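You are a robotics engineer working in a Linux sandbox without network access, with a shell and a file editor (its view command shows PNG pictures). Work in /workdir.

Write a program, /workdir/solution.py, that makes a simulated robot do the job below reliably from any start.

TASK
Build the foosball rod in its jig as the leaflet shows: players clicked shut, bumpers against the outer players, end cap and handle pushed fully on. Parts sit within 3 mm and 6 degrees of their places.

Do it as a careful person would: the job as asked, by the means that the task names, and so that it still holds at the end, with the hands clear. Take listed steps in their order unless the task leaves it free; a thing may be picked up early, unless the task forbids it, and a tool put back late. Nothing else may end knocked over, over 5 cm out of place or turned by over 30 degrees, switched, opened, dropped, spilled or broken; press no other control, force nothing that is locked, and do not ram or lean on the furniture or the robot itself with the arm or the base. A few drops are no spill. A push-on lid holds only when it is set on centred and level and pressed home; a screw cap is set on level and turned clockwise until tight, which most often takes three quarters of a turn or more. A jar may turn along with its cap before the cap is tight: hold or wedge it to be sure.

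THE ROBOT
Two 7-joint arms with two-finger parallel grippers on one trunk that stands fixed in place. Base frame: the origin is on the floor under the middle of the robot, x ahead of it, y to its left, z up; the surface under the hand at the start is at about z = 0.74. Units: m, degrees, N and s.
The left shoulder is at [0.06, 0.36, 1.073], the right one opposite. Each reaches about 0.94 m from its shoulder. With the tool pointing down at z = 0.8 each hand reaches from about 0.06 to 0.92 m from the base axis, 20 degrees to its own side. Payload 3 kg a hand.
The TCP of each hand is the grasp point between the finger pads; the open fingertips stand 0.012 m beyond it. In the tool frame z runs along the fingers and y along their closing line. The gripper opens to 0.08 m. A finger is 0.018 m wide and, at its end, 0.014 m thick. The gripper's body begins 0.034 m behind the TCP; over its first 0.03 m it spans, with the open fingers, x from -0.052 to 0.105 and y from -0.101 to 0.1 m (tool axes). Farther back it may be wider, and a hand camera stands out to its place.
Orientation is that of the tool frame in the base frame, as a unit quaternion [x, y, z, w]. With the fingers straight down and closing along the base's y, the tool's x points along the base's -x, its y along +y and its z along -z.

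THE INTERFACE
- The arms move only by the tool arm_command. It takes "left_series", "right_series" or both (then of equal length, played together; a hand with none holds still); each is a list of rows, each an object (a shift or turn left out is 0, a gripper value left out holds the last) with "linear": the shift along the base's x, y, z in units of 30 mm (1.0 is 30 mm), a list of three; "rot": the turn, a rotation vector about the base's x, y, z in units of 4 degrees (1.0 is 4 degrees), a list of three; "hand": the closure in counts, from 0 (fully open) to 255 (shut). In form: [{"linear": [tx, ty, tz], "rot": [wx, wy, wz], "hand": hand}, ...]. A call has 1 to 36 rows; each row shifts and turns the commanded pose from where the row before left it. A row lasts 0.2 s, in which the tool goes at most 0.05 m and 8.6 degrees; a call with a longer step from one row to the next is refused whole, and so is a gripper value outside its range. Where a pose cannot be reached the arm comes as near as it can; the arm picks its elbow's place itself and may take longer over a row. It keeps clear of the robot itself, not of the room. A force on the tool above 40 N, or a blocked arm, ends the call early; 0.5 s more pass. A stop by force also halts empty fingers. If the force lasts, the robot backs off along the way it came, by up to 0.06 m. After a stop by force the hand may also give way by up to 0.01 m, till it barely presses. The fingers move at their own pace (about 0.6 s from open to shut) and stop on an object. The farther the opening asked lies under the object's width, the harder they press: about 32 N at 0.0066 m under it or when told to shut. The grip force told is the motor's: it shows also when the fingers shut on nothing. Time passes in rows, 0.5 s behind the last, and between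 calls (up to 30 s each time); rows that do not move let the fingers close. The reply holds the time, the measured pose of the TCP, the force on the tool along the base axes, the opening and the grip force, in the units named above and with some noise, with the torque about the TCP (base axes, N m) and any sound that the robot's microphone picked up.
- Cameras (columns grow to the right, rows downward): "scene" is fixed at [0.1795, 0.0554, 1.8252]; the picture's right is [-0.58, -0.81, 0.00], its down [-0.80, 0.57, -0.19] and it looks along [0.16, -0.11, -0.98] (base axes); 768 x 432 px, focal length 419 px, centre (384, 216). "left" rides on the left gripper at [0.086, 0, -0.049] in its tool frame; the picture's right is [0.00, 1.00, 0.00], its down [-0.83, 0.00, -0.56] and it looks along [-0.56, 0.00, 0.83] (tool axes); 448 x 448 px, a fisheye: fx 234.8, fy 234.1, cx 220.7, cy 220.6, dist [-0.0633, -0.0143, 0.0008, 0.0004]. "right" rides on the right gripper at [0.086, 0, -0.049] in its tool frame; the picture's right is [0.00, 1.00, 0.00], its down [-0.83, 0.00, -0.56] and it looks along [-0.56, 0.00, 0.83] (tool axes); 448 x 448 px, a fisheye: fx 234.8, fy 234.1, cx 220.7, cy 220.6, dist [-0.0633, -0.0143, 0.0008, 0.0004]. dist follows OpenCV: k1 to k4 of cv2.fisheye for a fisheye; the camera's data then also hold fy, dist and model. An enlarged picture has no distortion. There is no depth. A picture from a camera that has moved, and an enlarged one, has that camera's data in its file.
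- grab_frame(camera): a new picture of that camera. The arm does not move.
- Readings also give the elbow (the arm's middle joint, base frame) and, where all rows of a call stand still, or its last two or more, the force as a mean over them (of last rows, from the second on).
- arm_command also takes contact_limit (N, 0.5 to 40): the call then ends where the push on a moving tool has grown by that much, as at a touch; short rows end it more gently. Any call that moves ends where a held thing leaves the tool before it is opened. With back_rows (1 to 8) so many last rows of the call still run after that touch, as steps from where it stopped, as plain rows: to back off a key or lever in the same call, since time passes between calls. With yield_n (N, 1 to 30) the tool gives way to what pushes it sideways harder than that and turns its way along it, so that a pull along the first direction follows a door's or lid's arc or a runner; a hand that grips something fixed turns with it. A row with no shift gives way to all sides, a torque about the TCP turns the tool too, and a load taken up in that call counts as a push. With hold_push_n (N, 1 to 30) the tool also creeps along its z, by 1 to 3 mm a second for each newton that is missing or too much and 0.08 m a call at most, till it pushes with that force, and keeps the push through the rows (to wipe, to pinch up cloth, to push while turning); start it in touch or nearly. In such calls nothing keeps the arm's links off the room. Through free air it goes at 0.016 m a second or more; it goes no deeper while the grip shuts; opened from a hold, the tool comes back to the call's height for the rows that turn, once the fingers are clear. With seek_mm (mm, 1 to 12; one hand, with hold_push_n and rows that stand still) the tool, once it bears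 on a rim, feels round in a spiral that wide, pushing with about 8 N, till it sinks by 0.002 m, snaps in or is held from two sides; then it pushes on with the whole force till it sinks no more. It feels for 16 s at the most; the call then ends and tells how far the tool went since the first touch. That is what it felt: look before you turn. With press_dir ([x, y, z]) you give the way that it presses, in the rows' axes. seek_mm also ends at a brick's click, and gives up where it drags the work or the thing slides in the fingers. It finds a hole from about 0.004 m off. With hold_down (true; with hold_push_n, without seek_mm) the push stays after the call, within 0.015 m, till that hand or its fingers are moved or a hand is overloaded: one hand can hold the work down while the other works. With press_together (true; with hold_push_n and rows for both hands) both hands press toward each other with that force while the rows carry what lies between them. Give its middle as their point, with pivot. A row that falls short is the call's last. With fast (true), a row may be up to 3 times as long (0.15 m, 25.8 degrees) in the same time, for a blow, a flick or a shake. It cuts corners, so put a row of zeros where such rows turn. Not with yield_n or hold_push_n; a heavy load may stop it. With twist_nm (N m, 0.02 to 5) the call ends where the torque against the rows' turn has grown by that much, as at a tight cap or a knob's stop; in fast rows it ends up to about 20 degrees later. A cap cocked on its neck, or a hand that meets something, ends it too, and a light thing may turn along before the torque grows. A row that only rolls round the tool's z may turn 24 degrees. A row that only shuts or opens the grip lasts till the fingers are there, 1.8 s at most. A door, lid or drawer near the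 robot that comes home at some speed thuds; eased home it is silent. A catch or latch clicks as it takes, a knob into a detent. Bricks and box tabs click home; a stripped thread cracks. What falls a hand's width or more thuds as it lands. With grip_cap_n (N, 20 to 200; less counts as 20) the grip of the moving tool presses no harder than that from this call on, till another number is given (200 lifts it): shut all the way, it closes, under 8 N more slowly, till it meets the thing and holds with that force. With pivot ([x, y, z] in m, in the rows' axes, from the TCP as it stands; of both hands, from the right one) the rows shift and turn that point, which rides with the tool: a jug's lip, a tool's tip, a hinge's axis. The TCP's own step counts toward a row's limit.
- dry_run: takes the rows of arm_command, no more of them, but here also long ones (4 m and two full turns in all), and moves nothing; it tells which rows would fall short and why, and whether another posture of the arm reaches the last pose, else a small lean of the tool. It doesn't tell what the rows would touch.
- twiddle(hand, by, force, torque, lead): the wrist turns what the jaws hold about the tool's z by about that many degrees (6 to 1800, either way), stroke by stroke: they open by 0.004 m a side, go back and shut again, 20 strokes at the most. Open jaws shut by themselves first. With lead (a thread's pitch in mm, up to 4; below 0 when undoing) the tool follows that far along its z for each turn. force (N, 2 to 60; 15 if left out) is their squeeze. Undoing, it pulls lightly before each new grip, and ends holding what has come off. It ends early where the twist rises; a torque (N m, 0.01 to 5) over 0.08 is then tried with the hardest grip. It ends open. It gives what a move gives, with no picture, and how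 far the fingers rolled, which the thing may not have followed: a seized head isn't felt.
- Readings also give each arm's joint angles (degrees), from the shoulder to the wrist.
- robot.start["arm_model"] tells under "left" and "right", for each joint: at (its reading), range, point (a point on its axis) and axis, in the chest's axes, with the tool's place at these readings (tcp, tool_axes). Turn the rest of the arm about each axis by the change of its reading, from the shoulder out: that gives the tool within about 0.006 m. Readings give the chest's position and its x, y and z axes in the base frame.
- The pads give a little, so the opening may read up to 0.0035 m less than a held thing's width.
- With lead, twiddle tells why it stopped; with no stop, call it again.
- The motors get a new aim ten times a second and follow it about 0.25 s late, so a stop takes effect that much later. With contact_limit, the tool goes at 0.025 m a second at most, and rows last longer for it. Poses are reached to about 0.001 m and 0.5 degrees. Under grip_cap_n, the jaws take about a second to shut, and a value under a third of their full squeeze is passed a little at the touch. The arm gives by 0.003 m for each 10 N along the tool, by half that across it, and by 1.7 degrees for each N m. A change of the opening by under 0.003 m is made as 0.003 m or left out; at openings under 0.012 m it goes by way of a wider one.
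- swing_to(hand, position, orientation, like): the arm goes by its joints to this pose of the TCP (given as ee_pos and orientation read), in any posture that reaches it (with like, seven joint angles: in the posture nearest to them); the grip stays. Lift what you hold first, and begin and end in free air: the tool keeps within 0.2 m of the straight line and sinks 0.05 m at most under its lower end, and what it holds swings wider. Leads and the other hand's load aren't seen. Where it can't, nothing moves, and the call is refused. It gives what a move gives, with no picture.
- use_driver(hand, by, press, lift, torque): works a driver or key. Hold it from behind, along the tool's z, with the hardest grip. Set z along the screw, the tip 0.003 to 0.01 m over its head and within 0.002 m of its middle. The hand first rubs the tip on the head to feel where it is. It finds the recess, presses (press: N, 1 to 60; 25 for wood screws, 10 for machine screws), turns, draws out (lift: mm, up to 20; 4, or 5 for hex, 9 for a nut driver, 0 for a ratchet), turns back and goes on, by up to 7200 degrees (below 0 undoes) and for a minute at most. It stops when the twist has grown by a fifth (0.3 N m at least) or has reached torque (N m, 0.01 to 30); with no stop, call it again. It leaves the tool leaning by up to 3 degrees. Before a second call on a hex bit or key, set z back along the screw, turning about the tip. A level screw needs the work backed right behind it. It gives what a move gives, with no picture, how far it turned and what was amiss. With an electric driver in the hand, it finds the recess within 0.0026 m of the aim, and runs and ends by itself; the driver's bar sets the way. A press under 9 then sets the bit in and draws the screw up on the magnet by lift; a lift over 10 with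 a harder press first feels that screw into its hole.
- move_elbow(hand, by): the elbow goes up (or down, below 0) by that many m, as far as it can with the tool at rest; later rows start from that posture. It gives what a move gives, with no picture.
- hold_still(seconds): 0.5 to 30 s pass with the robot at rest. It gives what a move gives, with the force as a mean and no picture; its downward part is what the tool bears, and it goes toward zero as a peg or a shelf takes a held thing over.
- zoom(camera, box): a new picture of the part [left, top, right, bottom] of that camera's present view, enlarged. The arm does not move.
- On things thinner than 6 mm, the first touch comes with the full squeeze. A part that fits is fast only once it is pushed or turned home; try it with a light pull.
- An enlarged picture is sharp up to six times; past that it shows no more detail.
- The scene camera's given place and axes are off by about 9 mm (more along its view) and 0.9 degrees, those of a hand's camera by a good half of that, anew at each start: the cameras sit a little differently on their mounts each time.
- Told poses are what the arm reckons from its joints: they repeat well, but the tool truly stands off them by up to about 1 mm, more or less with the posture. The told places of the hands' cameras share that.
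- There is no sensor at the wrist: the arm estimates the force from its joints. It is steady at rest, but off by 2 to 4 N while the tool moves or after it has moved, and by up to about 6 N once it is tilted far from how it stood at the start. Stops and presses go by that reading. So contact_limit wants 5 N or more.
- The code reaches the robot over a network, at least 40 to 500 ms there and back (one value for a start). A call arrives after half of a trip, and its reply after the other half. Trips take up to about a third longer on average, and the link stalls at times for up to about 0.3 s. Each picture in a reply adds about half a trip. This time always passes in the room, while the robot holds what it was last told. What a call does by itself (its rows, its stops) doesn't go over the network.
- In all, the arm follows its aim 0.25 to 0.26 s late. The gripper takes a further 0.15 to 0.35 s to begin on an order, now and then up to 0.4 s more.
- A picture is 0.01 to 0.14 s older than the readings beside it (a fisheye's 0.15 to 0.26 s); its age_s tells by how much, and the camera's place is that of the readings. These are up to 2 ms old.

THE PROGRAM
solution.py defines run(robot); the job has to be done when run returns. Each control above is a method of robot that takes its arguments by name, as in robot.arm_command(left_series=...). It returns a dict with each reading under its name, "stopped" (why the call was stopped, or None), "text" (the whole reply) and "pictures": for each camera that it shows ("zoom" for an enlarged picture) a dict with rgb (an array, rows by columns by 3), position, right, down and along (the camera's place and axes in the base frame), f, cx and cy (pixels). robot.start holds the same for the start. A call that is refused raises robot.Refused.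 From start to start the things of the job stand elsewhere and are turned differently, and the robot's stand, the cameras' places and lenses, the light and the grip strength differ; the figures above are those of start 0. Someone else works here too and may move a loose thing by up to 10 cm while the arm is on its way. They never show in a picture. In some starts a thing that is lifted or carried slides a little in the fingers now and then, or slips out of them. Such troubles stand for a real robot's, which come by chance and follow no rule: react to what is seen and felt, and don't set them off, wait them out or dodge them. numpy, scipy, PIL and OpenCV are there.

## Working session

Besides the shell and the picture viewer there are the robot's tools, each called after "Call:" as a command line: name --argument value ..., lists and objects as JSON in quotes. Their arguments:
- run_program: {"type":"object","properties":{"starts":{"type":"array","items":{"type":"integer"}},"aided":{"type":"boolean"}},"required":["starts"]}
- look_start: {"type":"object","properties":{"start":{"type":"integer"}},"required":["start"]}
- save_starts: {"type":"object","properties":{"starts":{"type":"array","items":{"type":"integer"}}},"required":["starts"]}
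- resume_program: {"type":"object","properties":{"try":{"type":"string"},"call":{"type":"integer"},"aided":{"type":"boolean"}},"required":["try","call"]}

Start 0 reads:
time: 0.0
left_ee_pos: [0.6566, 0.2157, 1.0549]
left_orientation: [0.0, 1.0, 0.0, 0.0]
left_contact_force: [0.0, 0.0, 0.0]
left_ft_torque: [0.0, 0.0, 0.0]
left_gripper_width: 0.08
left_grip_force: 0.1
left_joint angles: [9.1, 12.1, 4.9, 105.3, -1.2, 62.7, 14.4]
left_elbow: [0.204, 0.3301, 1.3649]
right_ee_pos: [0.532, -0.2715, 1.0919]
right_orientation: [0.0, 1.0, 0.0, 0.0]
right_contact_force: [0.0, 0.0, 0.0]
right_ft_torque: [0.0, 0.0, 0.0]
right_gripper_width: 0.08
right_grip_force: 0.1
right_joint angles: [5.6, -12.4, 4.7, 129.3, 1.2, 63.1, 9.7]
right_elbow: [0.0707, -0.352, 1.3989]
chest position: [0.0002, 0.0, 1.0732]
chest axes: [[1.0, -0.0002, 0.0], [0.0002, 1.0, 0.0], [0.0, 0.0, 1.0]]
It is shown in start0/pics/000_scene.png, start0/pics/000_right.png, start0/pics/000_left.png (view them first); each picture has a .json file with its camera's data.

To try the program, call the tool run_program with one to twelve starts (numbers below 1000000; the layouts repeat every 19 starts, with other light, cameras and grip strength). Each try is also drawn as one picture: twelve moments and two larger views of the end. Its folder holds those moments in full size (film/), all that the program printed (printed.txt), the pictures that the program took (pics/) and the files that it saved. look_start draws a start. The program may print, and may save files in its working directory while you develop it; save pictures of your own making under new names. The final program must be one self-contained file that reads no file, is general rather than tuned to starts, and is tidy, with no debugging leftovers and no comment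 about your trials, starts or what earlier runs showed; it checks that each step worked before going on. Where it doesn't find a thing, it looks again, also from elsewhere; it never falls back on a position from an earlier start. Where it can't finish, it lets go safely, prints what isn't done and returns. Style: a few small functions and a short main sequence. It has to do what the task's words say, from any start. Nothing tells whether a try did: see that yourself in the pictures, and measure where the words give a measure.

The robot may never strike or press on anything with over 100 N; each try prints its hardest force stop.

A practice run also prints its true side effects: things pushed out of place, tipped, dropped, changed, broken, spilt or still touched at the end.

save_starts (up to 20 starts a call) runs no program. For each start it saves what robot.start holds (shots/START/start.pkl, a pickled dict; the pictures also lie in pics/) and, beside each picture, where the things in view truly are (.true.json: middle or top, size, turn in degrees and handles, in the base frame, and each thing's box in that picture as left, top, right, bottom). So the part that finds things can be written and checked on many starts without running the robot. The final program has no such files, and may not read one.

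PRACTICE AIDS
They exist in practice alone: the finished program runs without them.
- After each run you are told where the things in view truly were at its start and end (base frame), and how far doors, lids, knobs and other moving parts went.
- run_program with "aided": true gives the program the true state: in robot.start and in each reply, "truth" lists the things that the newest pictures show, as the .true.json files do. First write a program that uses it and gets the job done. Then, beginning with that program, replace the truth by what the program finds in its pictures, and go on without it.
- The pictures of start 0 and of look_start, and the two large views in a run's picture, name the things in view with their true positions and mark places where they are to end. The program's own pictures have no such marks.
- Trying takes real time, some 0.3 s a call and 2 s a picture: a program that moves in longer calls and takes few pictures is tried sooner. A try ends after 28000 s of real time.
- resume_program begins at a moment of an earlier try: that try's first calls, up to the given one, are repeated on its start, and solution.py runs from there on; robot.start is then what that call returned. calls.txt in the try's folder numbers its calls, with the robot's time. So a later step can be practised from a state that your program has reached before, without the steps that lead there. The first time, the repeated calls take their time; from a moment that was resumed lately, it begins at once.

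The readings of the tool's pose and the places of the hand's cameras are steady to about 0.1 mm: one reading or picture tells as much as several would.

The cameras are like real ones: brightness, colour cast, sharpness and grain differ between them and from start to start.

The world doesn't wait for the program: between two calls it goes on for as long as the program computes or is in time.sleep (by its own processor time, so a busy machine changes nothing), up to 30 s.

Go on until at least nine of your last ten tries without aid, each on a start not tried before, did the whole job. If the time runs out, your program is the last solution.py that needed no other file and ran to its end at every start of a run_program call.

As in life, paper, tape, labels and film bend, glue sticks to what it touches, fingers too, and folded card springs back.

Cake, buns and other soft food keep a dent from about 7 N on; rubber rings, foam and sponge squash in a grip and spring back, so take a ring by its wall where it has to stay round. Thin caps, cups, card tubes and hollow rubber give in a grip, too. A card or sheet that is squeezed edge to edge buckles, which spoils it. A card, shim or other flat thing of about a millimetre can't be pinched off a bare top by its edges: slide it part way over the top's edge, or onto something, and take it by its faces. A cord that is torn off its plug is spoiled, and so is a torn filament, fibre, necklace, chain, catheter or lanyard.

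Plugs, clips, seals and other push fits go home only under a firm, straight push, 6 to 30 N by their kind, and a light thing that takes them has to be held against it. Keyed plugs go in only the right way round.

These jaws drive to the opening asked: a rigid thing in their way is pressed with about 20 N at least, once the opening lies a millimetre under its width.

```bash
cd /workdir; ls -laR . | head -50; cat start0/pics/*.json; nproc; python3 -V
```

```text
.:
total 16
drwxr-xr-x  4 agent agent 4096 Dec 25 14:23 .
drwxr-xr-x 22 root  root  4096 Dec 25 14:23 ..
drwxr-xr-x  2 agent agent 4096 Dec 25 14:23 pics
drwxr-xr-x  3 agent agent 4096 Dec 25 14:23 start0

./pics:
total 8
drwxr-xr-x 2 agent agent 4096 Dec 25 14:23 .
drwxr-xr-x 4 agent agent 4096 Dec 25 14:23 ..

./start0:
total 12
drwxr-xr-x 3 agent agent 4096 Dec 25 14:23 .
drwxr-xr-x 4 agent agent 4096 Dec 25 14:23 ..
drwxr-xr-x 2 agent agent 4096 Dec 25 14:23 pics

./start0/pics:
total 1004
drwxr-xr-x 2 agent agent   4096 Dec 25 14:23 .
drwxr-xr-x 3 agent agent   4096 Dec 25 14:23 ..
-rw-r--r-- 1 agent agent    271 Jan  1  1970 000_left.json
-rw-r--r-- 1 agent agent 248377 Jan  1  1970 000_left.png
-rw-r--r-- 1 agent agent    274 Jan  1  1970 000_right.json
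-rw-r--r-- 1 agent agent 253747 Jan  1  1970 000_right.png
-rw-r--r-- 1 agent agent    199 Jan  1  1970 000_scene.json
-rw-r--r-- 1 agent agent 503535 Jan  1  1970 000_scene.png
{"position": [0.5702, 0.2157, 1.1032], "right": [0.002, 1.0, 0.0008], "down": [0.8266, -0.002, 0.5627], "along": [0.5627, -0.0005, -0.8266], "f": 234.8, "cx": 220.7, "cy": 220.6, "fy": 234.1, "dist": [-0.0633, -0.0143, 0.0008, 0.0004], "model": "fisheye", "age_s": 0.173}{"position": [0.4464, -0.2718, 1.1408], "right": [0.0019, 1.0, 0.0003], "down": [0.8271, -0.0018, 0.5621], "along": [0.5621, -0.0008, -0.8271], "f": 234.8, "cx": 220.7, "cy": 220.6, "fy": 234.1, "dist": [-0.0633, -0.0143, 0.0008, 0.0004], "model": "fisheye", "age_s": 0.212}{"position": [0.1795, 0.0554, 1.8252], "right": [-0.5812, -0.8138, 0.0], "down": [-0.7987, 0.5704, -0.1914], "along": [0.1557, -0.1112, -0.9815], "f": 419.2, "cx": 384.0, "cy": 216.0, "age_s": 0.073}2
Python 3.13.15
```

View /workdir/start0/pics/000_scene.png

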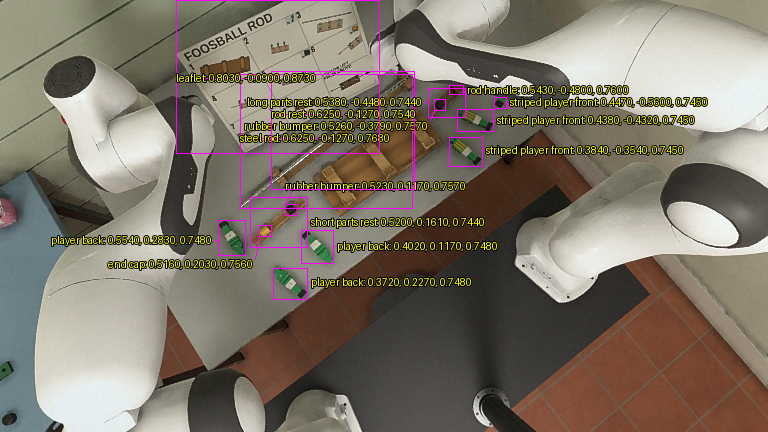

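View /workdir/start0/pics/000_right.png

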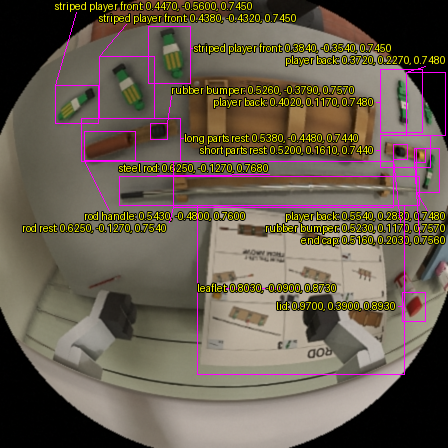

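View /workdir/start0/pics/000_left.png

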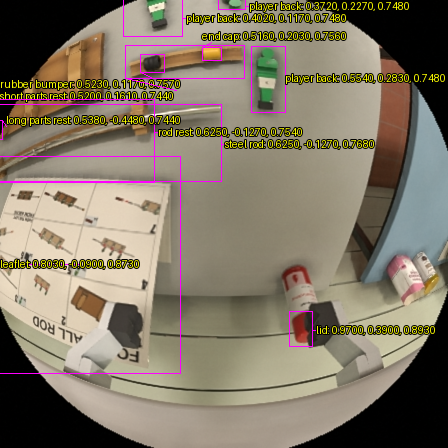

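```bash
cd /workdir; cat > solution.py <<'EOF'
import numpy as np
from PIL import Image
def run(robot):
    print({k:v for k,v in robot.start.items() if k not in ('pictures',)})
    for i,box in enumerate([[170,0,400,160],[170,20,290,100],[250,0,390,80],[200,70,330,160],[290,50,400,140],[290,110,450,220],[210,180,350,305],[410,70,530,175],[230,60,430,215]]):
        r=robot.zoom(camera="scene",box=box)
        p=r["pictures"]["zoom"]
        print(i,p["rgb"].shape,{k:v for k,v in p.items() if k!="rgb"})
    print(r["text"])
    r=robot.zoom(camera="right",box=[190,190,410,380])
    r=robot.zoom(camera="right",box=[170,60,390,210])
    r=robot.zoom(camera="right",box=[40,20,200,180])
    r=robot.zoom(camera="left",box=[110,0,300,140])
    p=r["pictures"]["zoom"]
    print(i,p["rgb"].shape,{k:v for k,v in p.items() if k!="rgb"})
EOF
```

```text
(no output)
```

Call:
run_program --starts '[0]' --aided true

```text
start 0: the program ran to its end; ended at 2 s after 13 calls; force stops 0; side effects: none; picture: runs/001_start0/film.png
truly, at the start (base frame, m): player back middle [0.372, 0.227, 0.748], turned -76.0 degrees; player back middle [0.554, 0.283, 0.748], turned 89.0 degrees; player back middle [0.402, 0.117, 0.748], turned 98.0 degrees; steel rod middle [0.625, -0.127, 0.768], turned 3.0 degrees; rubber bumper middle [0.523, 0.117, 0.757], turned 95.0 degrees; rubber bumper middle [0.526, -0.379, 0.757], turned 9.0 degrees; end cap middle [0.516, 0.203, 0.756], turned -85.0 degrees; striped player front middle [0.438, -0.432, 0.745], turned -66.0 degrees; striped player front middle [0.384, -0.354, 0.745], turned -79.0 degrees; striped player front middle [0.447, -0.56, 0.745], turned -161.0 degrees; rod handle middle [0.543, -0.48, 0.76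], turned 100.0 degrees; short parts rest middle [0.52, 0.161, 0.744], turned -85.0 degrees; rod rest middle [0.625, -0.127, 0.754], turned -87.0 degrees; long parts rest middle [0.538, -0.448, 0.744], turned -81.0 degrees; lid middle [0.97, 0.39, 0.893], turned -80.0 degrees; leaflet middle [0.803, -0.09, 0.873], turned -97.0 degrees
truly, at the end (base frame, m): player back middle [0.372, 0.227, 0.748], turned -76.0 degrees; player back middle [0.554, 0.283, 0.748], turned 89.0 degrees; player back middle [0.402, 0.117, 0.748], turned 98.0 degrees; steel rod middle [0.625, -0.127, 0.768], turned 3.0 degrees; rubber bumper middle [0.523, 0.117, 0.757], turned 95.0 degrees; rubber bumper middle [0.526, -0.379, 0.757], turned 9.0 degrees; end cap middle [0.516, 0.203, 0.756], turned -85.0 degrees; striped player front middle [0.438, -0.432, 0.745], turned -66.0 degrees; striped player front middle [0.384, -0.354, 0.745], turned -79.0 degrees; striped player front middle [0.447, -0.56, 0.745], turned -161.0 degrees; rod handle middle [0.543, -0.48, 0.76], turned 100.0 degrees; short parts rest middle [0.52, 0.161, 0.744], turned -85.0 degrees; rod rest middle [0.625, -0.127, 0.754], turned -87.0 degrees; long parts rest middle [0.538, -0.448, 0.744], turned -81.0 degrees; lid middle [0.97, 0.39, 0.893], turned -80.0 degrees; leaflet middle [0.803, -0.09, 0.873], turned -97.0 degrees
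ht': array([-0.5812, -0.8138,  0.    ]), 'down': array([-0.7987,  0.5704, -0.1914]), 'along': array([ 0.1557, -0.1112, -0.9815]), 'f': 1131.8, 'cx': 651.3, 'cy': 583.2, 'age_s': 0.076}
1 (432, 768, 3) {'position': array([0.1795, 0.0554, 1.8252]), 'right': array([-0.5812, -0.8138,  0.    ]), 'down': array([-0.7987,  0.5704, -0.1914]), 'along': array([ 0.1557, -0.1112, -0.9815]), 'f': 2263.6, 'cx': 1215.6, 'cy': 1058.4, 'age_s': 0.093}
2 (432, 768, 3) {'position': array([0.1795, 0.0554, 1.8252]), 'right': array([-0.5812, -0.8138,  0.    ]), 'down': array([-0.7987,  0.5704, -0.1914]), 'along': array([ 0.1557, -0.1112, -0.9815]), 'f': 2263.6, 'cx': 729.6, 'cy': 1166.4, 'age_s': 0.066}
3 (432, 768, 3) {'position': array([0.1795, 0.0554, 1.8252]), 'right': array([-0.5812, -0.8138,  0.    ]), 'down': array([-0.7987,  0.5704, -0.1914]), 'along': array([ 0.1557, -0.1112, -0.9815]), 'f': 2012.1, 'cx': 955.2, 'cy': 700.8, 'age_s': 0.082}
4 (432, 768, 3) {'position': array([0.1795, 0.0554, 1.8252]), 'right': array([-0.5812, -0.8138,  0.    ]), 'down': array([-0.7987,  0.5704, -0.1914]), 'along': array([ 0.1557, -0.1112, -0.9815]), 'f': 2012.1, 'cx': 571.2, 'cy': 796.8, 'age_s': 0.089}
5 (432, 768, 3) {'position': array([0.1795, 0.0554, 1.8252]), 'right': array([-0.5812, -0.8138,  0.    ]), 'down': array([-0.7987,  0.5704, -0.1914]), 'along': array([ 0.1557, -0.1112, -0.9815]), 'f': 1646.2, 'cx': 439.0, 'cy': 416.3, 'age_s': 0.072}
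6 (432, 768, 3) {'position': array([0.1795, 0.0554, 1.8252]), 'right': array([-0.5812, -0.8138,  0.    ]), 'down': array([-0.7987,  0.5704, -0.1914]), 'along': array([ 0.1557, -0.1112, -0.9815]), 'f': 1448.7, 'cx': 743.4, 'cy': 124.4, 'age_s': 0.078}
7 (432, 768, 3) {'position': array([0.1795, 0.0554, 1.8252]), 'right': array([-0.5812, -0.8138,  0.    ]), 'down': array([-0.7987,  0.5704, -0.1914]), 'along': array([ 0.1557, -0.1112, -0.9815]), 'f': 1724.6, 'cx': 30.2, 'cy': 600.7, 'age_s': 0.085}
8 (432, 768, 3) {'position': array([0.1795, 0.0554, 1.8252]), 'right': array([-0.5812, -0.8138,  0.    ]), 'down': array([-0.7987,  0.5704, -0.1914]), 'along': array([ 0.1557, -0.1112, -0.9815]), 'f': 1168.3, 'cx': 534.5, 'cy': 434.8, 'age_s': 0.068}
2.79 times; it has an f, cx and cy of its own
8 (448, 448, 3) {'position': array([0.5701, 0.2158, 1.1032]), 'right': array([1.8e-03, 1.0e+00, 8.0e-04]), 'down': array([ 0.8266, -0.0019,  0.5628]), 'along': array([ 5.628e-01, -4.000e-04, -8.266e-01]), 'f': 158.8, 'cx': 340.3, 'cy': 340.3, 'age_s': 0.161}
```

Call:
save_starts --starts '[0,1,2,3,4,5,6,7,8,9,10,11,12,13,14,15,16,17,18]'

```text
shots/0: start.pkl, pics/000_scene.true.json, pics/000_right.true.json, pics/000_left.true.json
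shots/1: start.pkl, pics/000_scene.true.json, pics/000_right.true.json, pics/000_left.true.json
shots/2: start.pkl, pics/000_scene.true.json, pics/000_right.true.json, pics/000_left.true.json
shots/3: start.pkl, pics/000_scene.true.json, pics/000_right.true.json, pics/000_left.true.json
shots/4: start.pkl, pics/000_scene.true.json, pics/000_right.true.json, pics/000_left.true.json
shots/5: start.pkl, pics/000_scene.true.json, pics/000_right.true.json, pics/000_left.true.json
shots/6: start.pkl, pics/000_scene.true.json, pics/000_right.true.json, pics/000_left.true.json
shots/7: start.pkl, pics/000_scene.true.json, pics/000_right.true.json, pics/000_left.true.json
shots/8: start.pkl, pics/000_scene.true.json, pics/000_right.true.json, pics/000_left.true.json
shots/9: start.pkl, pics/000_scene.true.json, pics/000_right.true.json, pics/000_left.true.json
shots/10: start.pkl, pics/000_scene.true.json, pics/000_right.true.json, pics/000_left.true.json
shots/11: start.pkl, pics/000_scene.true.json, pics/000_right.true.json, pics/000_left.true.json
shots/12: start.pkl, pics/000_scene.true.json, pics/000_right.true.json, pics/000_left.true.json
shots/13: start.pkl, pics/000_scene.true.json, pics/000_right.true.json, pics/000_left.true.json
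shots/14: start.pkl, pics/000_scene.true.json, pics/000_right.true.json, pics/000_left.true.json
shots/15: start.pkl, pics/000_scene.true.json, pics/000_right.true.json, pics/000_left.true.json
shots/16: start.pkl, pics/000_scene.true.json, pics/000_right.true.json, pics/000_left.true.json
shots/17: start.pkl, pics/000_scene.true.json, pics/000_right.true.json, pics/000_left.true.json
shots/18: start.pkl, pics/000_scene.true.json, pics/000_right.true.json, pics/000_left.true.json
```

```bash
cd /workdir; ls -R runs/001_start0; cat runs/001_start0/printed.txt | head -c 12000; echo; cat shots/0/pics/000_scene.true.json
```

```text
runs/001_start0:
calls.txt
film
film.png
pics
printed.txt
solution.py

runs/001_start0/film:
00_0s.png
01_0s.png
02_0s.png
03_0s.png
04_0s.png
05_0s.png
06_2s.png
07_2s.png
08_2s.png
09_2s.png
10_2s.png
11_2s.png

runs/001_start0/pics:
000_left.json
000_left.png
000_right.json
000_right.png
000_scene.json
000_scene.png
001_zoom.json
001_zoom.png
002_zoom.json
002_zoom.png
003_zoom.json
003_zoom.png
004_zoom.json
004_zoom.png
005_zoom.json
005_zoom.png
006_zoom.json
006_zoom.png
007_zoom.json
007_zoom.png
008_zoom.json
008_zoom.png
009_zoom.json
009_zoom.png
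010_zoom.json
010_zoom.png
011_zoom.json
011_zoom.png
012_zoom.json
012_zoom.png
013_zoom.json
013_zoom.png
{'stopped': None, 'text': 'time: 0.0\nleft_ee_pos: [0.6566, 0.2157, 1.0549]\nleft_orientation: [0.0, 1.0, 0.0, 0.0]\nleft_contact_force: [0.0, 0.0, 0.0]\nleft_ft_torque: [0.0, 0.0, 0.0]\nleft_gripper_width: 0.08\nleft_grip_force: 0.1\nleft_joint angles: [9.1, 12.1, 4.9, 105.3, -1.2, 62.7, 14.4]\nleft_elbow: [0.204, 0.3301, 1.3649]\nright_ee_pos: [0.532, -0.2715, 1.0919]\nright_orientation: [0.0, 1.0, 0.0, 0.0]\nright_contact_force: [0.0, 0.0, 0.0]\nright_ft_torque: [0.0, 0.0, 0.0]\nright_gripper_width: 0.08\nright_grip_force: 0.1\nright_joint angles: [5.6, -12.4, 4.7, 129.3, 1.2, 63.1, 9.7]\nright_elbow: [0.0707, -0.352, 1.3989]\nchest position: [0.0002, 0.0, 1.0732]\nchest axes: [[1.0, -0.0002, 0.0], [0.0002, 1.0, 0.0], [0.0, 0.0, 1.0]]', 'time': 0.0, 'left_ee_pos': [0.6566, 0.2157, 1.0549], 'left_orientation': [0.0, 1.0, 0.0, 0.0], 'left_contact_force': [0.0, 0.0, 0.0], 'left_ft_torque': [0.0, 0.0, 0.0], 'left_gripper_width': 0.08, 'left_grip_force': 0.1, 'left_joint angles': [9.1, 12.1, 4.9, 105.3, -1.2, 62.7, 14.4], 'left_elbow': [0.204, 0.3301, 1.3649], 'right_ee_pos': [0.532, -0.2715, 1.0919], 'right_orientation': [0.0, 1.0, 0.0, 0.0], 'right_contact_force': [0.0, 0.0, 0.0], 'right_ft_torque': [0.0, 0.0, 0.0], 'right_gripper_width': 0.08, 'right_grip_force': 0.1, 'right_joint angles': [5.6, -12.4, 4.7, 129.3, 1.2, 63.1, 9.7], 'right_elbow': [0.0707, -0.352, 1.3989], 'chest position': [0.0002, 0.0, 1.0732], 'chest axes': [[1.0, -0.0002, 0.0], [0.0002, 1.0, 0.0], [0.0, 0.0, 1.0]], 'truth': [{'name': 'player back', 'centre': [0.372, 0.227, 0.748], 'size': [0.03, 0.104, 0.016], 'yaw': -76.0, 'tilt': 0, 'foot_top_z': [0.74, 0.756]}, {'name': 'player back', 'centre':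 [0.554, 0.283, 0.748], 'size': [0.03, 0.104, 0.016], 'yaw': 89.0, 'tilt': 0, 'foot_top_z': [0.74, 0.756]}, {'name': 'player back', 'centre': [0.402, 0.117, 0.748], 'size': [0.03, 0.104, 0.016], 'yaw': 98.0, 'tilt': 0, 'foot_top_z': [0.74, 0.756]}, {'name': 'steel rod', 'centre': [0.625, -0.127, 0.768], 'size': [0.017, 0.017, 0.684], 'yaw': 3.0, 'tilt': 90, 'foot_top_z': [0.759, 0.777]}, {'name': 'rubber bumper', 'centre': [0.523, 0.117, 0.757], 'size': [0.024, 0.024, 0.022], 'yaw': 95.0, 'tilt': 90, 'foot_top_z': [0.745, 0.769]}, {'name': 'rubber bumper', 'centre': [0.526, -0.379, 0.757], 'size': [0.024, 0.024, 0.022], 'yaw': 9.0, 'tilt': 90, 'foot_top_z': [0.744, 0.77]}, {'name': 'end cap', 'centre': [0.516, 0.203, 0.756], 'size': [0.021, 0.021, 0.024], 'yaw': -85.0, 'tilt': 89, 'foot_top_z': [0.745, 0.766]}, {'name': 'striped player front', 'centre': [0.438, -0.432, 0.745], 'size': [0.03, 0.104, 0.011], 'yaw': -66.0, 'tilt': 0, 'foot_top_z': [0.74, 0.751]}, {'name': 'striped player front', 'centre': [0.384, -0.354, 0.745], 'size': [0.03, 0.104, 0.011], 'yaw': -79.0, 'tilt': 0, 'foot_top_z': [0.74, 0.751]}, {'name': 'striped player front', 'centre': [0.447, -0.56, 0.745], 'size': [0.03, 0.104, 0.011], 'yaw': -161.0, 'tilt': 0, 'foot_top_z': [0.74, 0.751]}, {'name': 'rod handle', 'centre': [0.543, -0.48, 0.76], 'size': [0.03, 0.03, 0.095], 'yaw': 100.0, 'tilt': 90, 'foot_top_z': [0.745, 0.775]}, {'name': 'short parts rest', 'centre': [0.52, 0.161, 0.744], 'size': [0.17, 0.026, 0.008], 'yaw': -85.0, 'tilt': 0, 'foot_top_z': [0.74, 0.748]}, {'name': 'rod rest', 'centre': [0.625, -0.127, 0.754], 'size': [0.46, 0.052, 0.029], 'yaw': -87.0, 'tilt': 0, 'foot_top_z': [0.74, 0.769]}, {'name': 'long parts rest', 'centre': [0.538, -0.448, 0.744], 'size': [0.2, 0.029, 0.008], 'yaw':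 -81.0, 'tilt': 0, 'foot_top_z': [0.74, 0.748]}, {'name': 'lid', 'centre': [0.97, 0.39, 0.893], 'size': [0.066, 0.066, 0.046], 'yaw': -80.0, 'tilt': 0, 'foot_top_z': [0.87, 0.916]}, {'name': 'leaflet', 'centre': [0.803, -0.09, 0.873], 'size': [0.42, 0.193, 0.265], 'yaw': -97.0, 'tilt': 0, 'foot_top_z': [0.74, 1.005]}], 'arm_model': {'left': {'at': [9.06, 12.1, 4.89, 105.27, -1.17, 62.68, 14.36], 'range': [[-164.0, 164.0], [-99.0, 99.0], [-164.0, 164.0], [6.0, 174.0], [-164.0, 164.0], [-33.0, 179.0], [-209.0, 119.0]], 'point': [[0.06, 0.36, 0.0], [0.06, 0.36, 0.0], [0.1254, 0.3496, 0.309], [0.2037, 0.33, 0.2918], [0.5712, 0.2375, 0.1888], [0.5712, 0.2375, 0.1888], [0.6565, 0.2157, 0.0818]], 'axis': [[0.0, 0.0, -1.0], [0.1575, 0.9875, 0.0], [-0.2069, 0.033, -0.9778], [0.2391, 0.9708, -0.0178], [-0.8607, 0.2204, 0.4589], [0.2483, 0.9687, 0.0003], [-0.0001, -0.0003, 1.0]], 'slides': [False, False, False, False, False, False, False], 'tcp': [0.6565, 0.2158, -0.0182], 'tool_axes': [[-1.0, 0.0004, -0.0001], [0.0004, 1.0, 0.0003], [0.0001, 0.0003, -1.0]]}, 'right': {'at': [5.6, -12.43, 4.73, 129.32, 1.16, 63.11, 9.71], 'range': [[-164.0, 164.0], [-99.0, 99.0], [-164.0, 164.0], [6.0, 174.0], [-164.0, 164.0], [-33.0, 179.0], [-209.0, 119.0]], 'point': [[0.06, -0.36, 0.0], [0.06, -0.36, 0.0], [-0.0077, -0.3666, 0.3086], [0.0716, -0.352, 0.3263], [0.4456, -0.2864, 0.2259], [0.4456, -0.2864, 0.2259], [0.5322, -0.2715, 0.1189]], 'axis': [[0.0, 0.0, 1.0], [-0.0977, 0.9952, 0.0], [-0.2142, -0.021, 0.9766], [-0.1775, 0.984, -0.0178], [0.8788, 0.1503, -0.4529], [-0.1685, 0.9857, 0.0003], [-0.0007, 0.0002, -1.0]], 'slides': [False, False, False, False, False, False, False], 'tcp': [0.5322, -0.2715, 0.0189], 'tool_axes': [[-1.0, 0.0001, 0.0007], [0.0001, 1.0, 0.0002], [-0.0007, 0.0002, -1.0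]]}}}
0 (432, 768, 3) {'position': array([0.1795, 0.0554, 1.8252]), 'right': array([-0.5812, -0.8138,  0.    ]), 'down': array([-0.7987,  0.5704, -0.1914]), 'along': array([ 0.1557, -0.1112, -0.9815]), 'f': 1131.8, 'cx': 651.3, 'cy': 583.2, 'age_s': 0.076}
1 (432, 768, 3) {'position': array([0.1795, 0.0554, 1.8252]), 'right': array([-0.5812, -0.8138,  0.    ]), 'down': array([-0.7987,  0.5704, -0.1914]), 'along': array([ 0.1557, -0.1112, -0.9815]), 'f': 2263.6, 'cx': 1215.6, 'cy': 1058.4, 'age_s': 0.093}
2 (432, 768, 3) {'position': array([0.1795, 0.0554, 1.8252]), 'right': array([-0.5812, -0.8138,  0.    ]), 'down': array([-0.7987,  0.5704, -0.1914]), 'along': array([ 0.1557, -0.1112, -0.9815]), 'f': 2263.6, 'cx': 729.6, 'cy': 1166.4, 'age_s': 0.066}
3 (432, 768, 3) {'position': array([0.1795, 0.0554, 1.8252]), 'right': array([-0.5812, -0.8138,  0.    ]), 'down': array([-0.7987,  0.5704, -0.1914]), 'along': array([ 0.1557, -0.1112, -0.9815]), 'f': 2012.1, 'cx': 955.2, 'cy': 700.8, 'age_s': 0.082}
4 (432, 768, 3) {'position': array([0.1795, 0.0554, 1.8252]), 'right': array([-0.5812, -0.8138,  0.    ]), 'down': array([-0.7987,  0.5704, -0.1914]), 'along': array([ 0.1557, -0.1112, -0.9815]), 'f': 2012.1, 'cx': 571.2, 'cy': 796.8, 'age_s': 0.089}
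5 (432, 768, 3) {'position': array([0.1795, 0.0554, 1.8252]), 'right': array([-0.5812, -0.8138,  0.    ]), 'down': array([-0.7987,  0.5704, -0.1914]), 'along': array([ 0.1557, -0.1112, -0.9815]), 'f': 1646.2, 'cx': 439.0, 'cy': 416.3, 'age_s': 0.072}
6 (432, 768, 3) {'position': array([0.1795, 0.0554, 1.8252]), 'right': array([-0.5812, -0.8138,  0.    ]), 'down': array([-0.7987,  0.5704, -0.1914]), 'along': array([ 0.1557, -0.1112, -0.9815]), 'f': 1448.7, 'cx': 743.4, 'cy': 124.4, 'age_s': 0.078}
7 (432, 768, 3) {'position': array([0.1795, 0.0554, 1.8252]), 'right': array([-0.5812, -0.8138,  0.    ]), 'down': array([-0.7987,  0.5704, -0.1914]), 'along': array([ 0.1557, -0.1112, -0.9815]), 'f': 1724.6, 'cx': 30.2, 'cy': 600.7, 'age_s': 0.085}
8 (432, 768, 3) {'position': array([0.1795, 0.0554, 1.8252]), 'right': array([-0.5812, -0.8138,  0.    ]), 'down': array([-0.7987,  0.5704, -0.1914]), 'along': array([ 0.1557, -0.1112, -0.9815]), 'f': 1168.3, 'cx': 534.5, 'cy': 434.8, 'age_s': 0.068}
2.79 times; it has an f, cx and cy of its own
8 (448, 448, 3) {'position': array([0.5701, 0.2158, 1.1032]), 'right': array([1.8e-03, 1.0e+00, 8.0e-04]), 'down': array([ 0.8266, -0.0019,  0.5628]), 'along': array([ 5.628e-01, -4.000e-04, -8.266e-01]), 'f': 158.8, 'cx': 340.3, 'cy': 340.3, 'age_s': 0.161}

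{"time_s": 0.0, "things": [{"name": "player back", "centre": [0.372, 0.227, 0.748], "size": [0.03, 0.104, 0.016], "yaw": -76.0, "tilt": 0, "foot_top_z": [0.74, 0.756], "box": [273, 268, 307, 299]}, {"name": "player back", "centre": [0.554, 0.283, 0.748], "size": [0.03, 0.104, 0.016], "yaw": 89.0, "tilt": 0, "foot_top_z": [0.74, 0.756], "box": [218, 220, 245, 255]}, {"name": "player back", "centre": [0.402, 0.117, 0.748], "size": [0.03, 0.104, 0.016], "yaw": 98.0, "tilt": 0, "foot_top_z": [0.74, 0.756], "box": [301, 230, 333, 263]}, {"name": "steel rod", "centre": [0.625, -0.127, 0.768], "size": [0.017, 0.017, 0.684], "yaw": 3.0, "tilt": 90, "foot_top_z": [0.759, 0.777], "box": [240, 74, 412, 208]}, {"name": "rubber bumper", "centre": [0.523, 0.117, 0.757], "size": [0.024, 0.024, 0.022], "yaw": 95.0, "tilt": 90, "foot_top_z": [0.745, 0.769], "box": [285, 204, 297, 215]}, {"name": "rubber bumper", "centre": [0.526, -0.379, 0.757], "size": [0.024, 0.024, 0.022], "yaw": 9.0, "tilt": 90, "foot_top_z": [0.744, 0.77], "box": [434, 99, 445, 110]}, {"name": "end cap", "centre": [0.516, 0.203, 0.756], "size": [0.021, 0.021, 0.024], "yaw": -85.0, "tilt": 89, "foot_top_z": [0.745, 0.766], "box": [259, 225, 271, 236]}, {"name": "striped player front", "centre": [0.438, -0.432, 0.745], "size": [0.03, 0.104, 0.011], "yaw": -66.0, "tilt": 0, "foot_top_z": [0.74, 0.751], "box": [457, 109, 493, 131]}, {"name": "striped player front", "centre": [0.384, -0.354, 0.745], "size": [0.03, 0.104, 0.011], "yaw": -79.0, "tilt": 0, "foot_top_z": [0.74, 0.751], "box": [449, 137, 482, 166]}, {"name": "striped player front", "centre": [0.447, -0.56, 0.745], "size": [0.03, 0.104, 0.011], "yaw": -161.0, "tilt": 0, "foot_top_z": [0.74, 0.751], "box": [494, 97, 506, 108]}, {"name": "rod handle", "centre":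 [0.543, -0.48, 0.76], "size": [0.03, 0.03, 0.095], "yaw": 100.0, "tilt": 90, "foot_top_z": [0.745, 0.775], "box": [449, 85, 463, 94]}, {"name": "short parts rest", "centre": [0.52, 0.161, 0.744], "size": [0.17, 0.026, 0.008], "yaw": -85.0, "tilt": 0, "foot_top_z": [0.74, 0.748], "box": [250, 197, 307, 247]}, {"name": "rod rest", "centre": [0.625, -0.127, 0.754], "size": [0.46, 0.052, 0.029], "yaw": -87.0, "tilt": 0, "foot_top_z": [0.74, 0.769], "box": [271, 71, 414, 189]}, {"name": "long parts rest", "centre": [0.538, -0.448, 0.744], "size": [0.2, 0.029, 0.008], "yaw": -81.0, "tilt": 0, "foot_top_z": [0.74, 0.748], "box": [428, 88, 465, 117]}, {"name": "lid", "centre": [0.97, 0.39, 0.893], "size": [0.066, 0.066, 0.046], "yaw": -80.0, "tilt": 0, "foot_top_z": [0.87, 0.916]}, {"name": "leaflet", "centre": [0.803, -0.09, 0.873], "size": [0.42, 0.193, 0.265], "yaw": -97.0, "tilt": 0, "foot_top_z": [0.74, 1.005], "box": [176, 0, 379, 153]}]}
```

View /workdir/runs/001_start0/film.png

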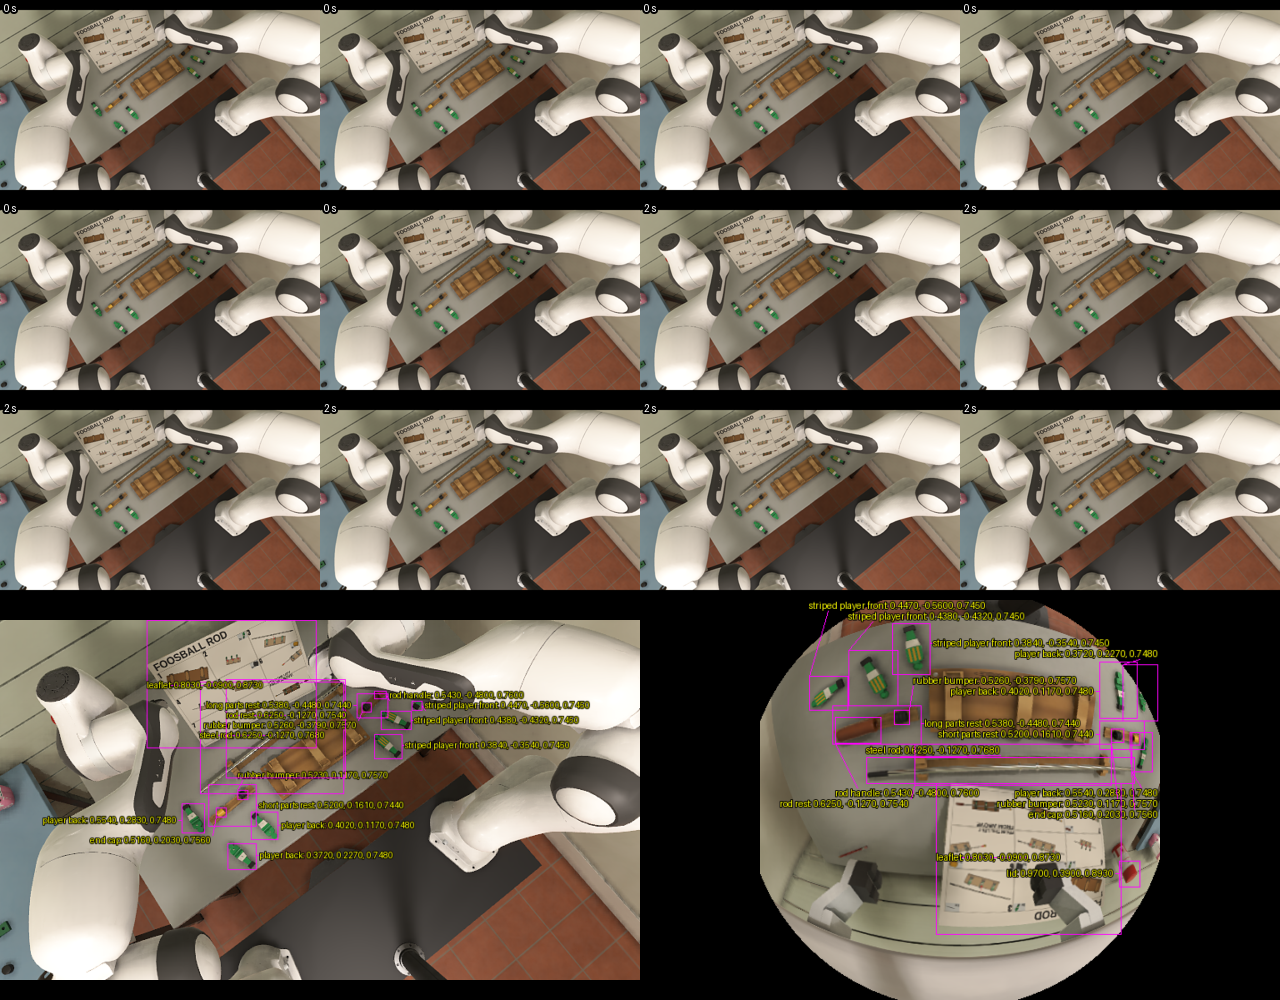

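View /workdir/runs/001_start0/pics/001_zoom.png

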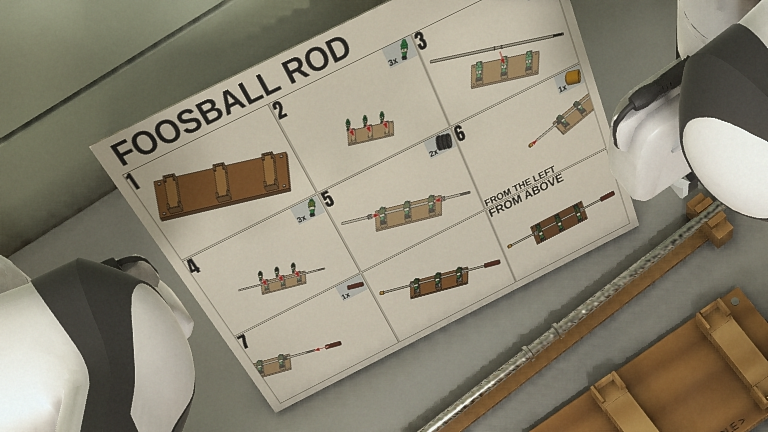

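View /workdir/runs/001_start0/pics/006_zoom.png

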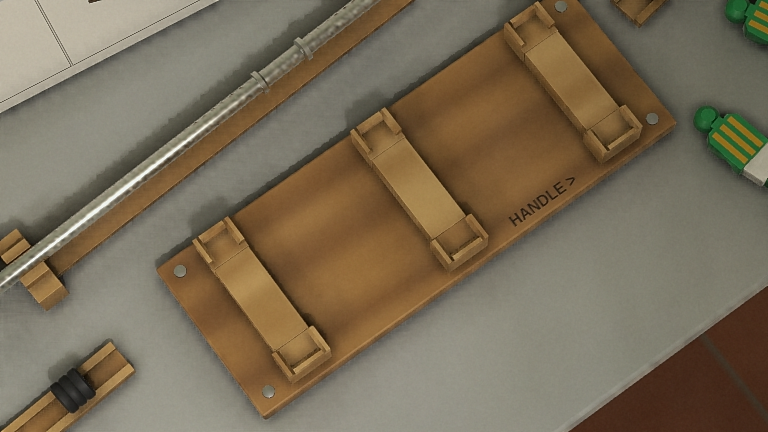

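View /workdir/runs/001_start0/pics/007_zoom.png

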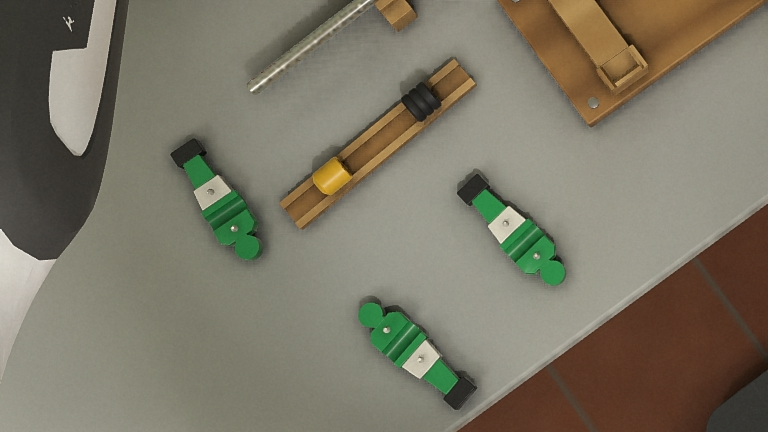

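```bash
cd /workdir; ls shots/1 shots/1/pics; python3 -c "
from PIL import Image
import pickle
for part,rng in enumerate([range(1,7),range(7,13),range(13,19)]):
    W=Image.new('RGB',(768*2,432*3))
    for k,i in enumerate(rng):
        s=pickle.load(open(f'shots/{i}/start.pkl','rb'))
        W.paste(Image.fromarray(s['pictures']['scene']['rgb']),((k%2)*768,(k//2)*432))
    W.save(f'pics/all{part}.png')
print(s.keys())
"
```

```text
shots/1:
pics
start.pkl

shots/1/pics:
000_left.json
000_left.png
000_left.true.json
000_right.json
000_right.png
000_right.true.json
000_scene.json
000_scene.png
000_scene.true.json
dict_keys(['stopped', 'text', 'time', 'left_ee_pos', 'left_orientation', 'left_contact_force', 'left_ft_torque', 'left_gripper_width', 'left_grip_force', 'left_joint angles', 'left_elbow', 'right_ee_pos', 'right_orientation', 'right_contact_force', 'right_ft_torque', 'right_gripper_width', 'right_grip_force', 'right_joint angles', 'right_elbow', 'chest position', 'chest axes', 'pictures', 'arm_model'])
```

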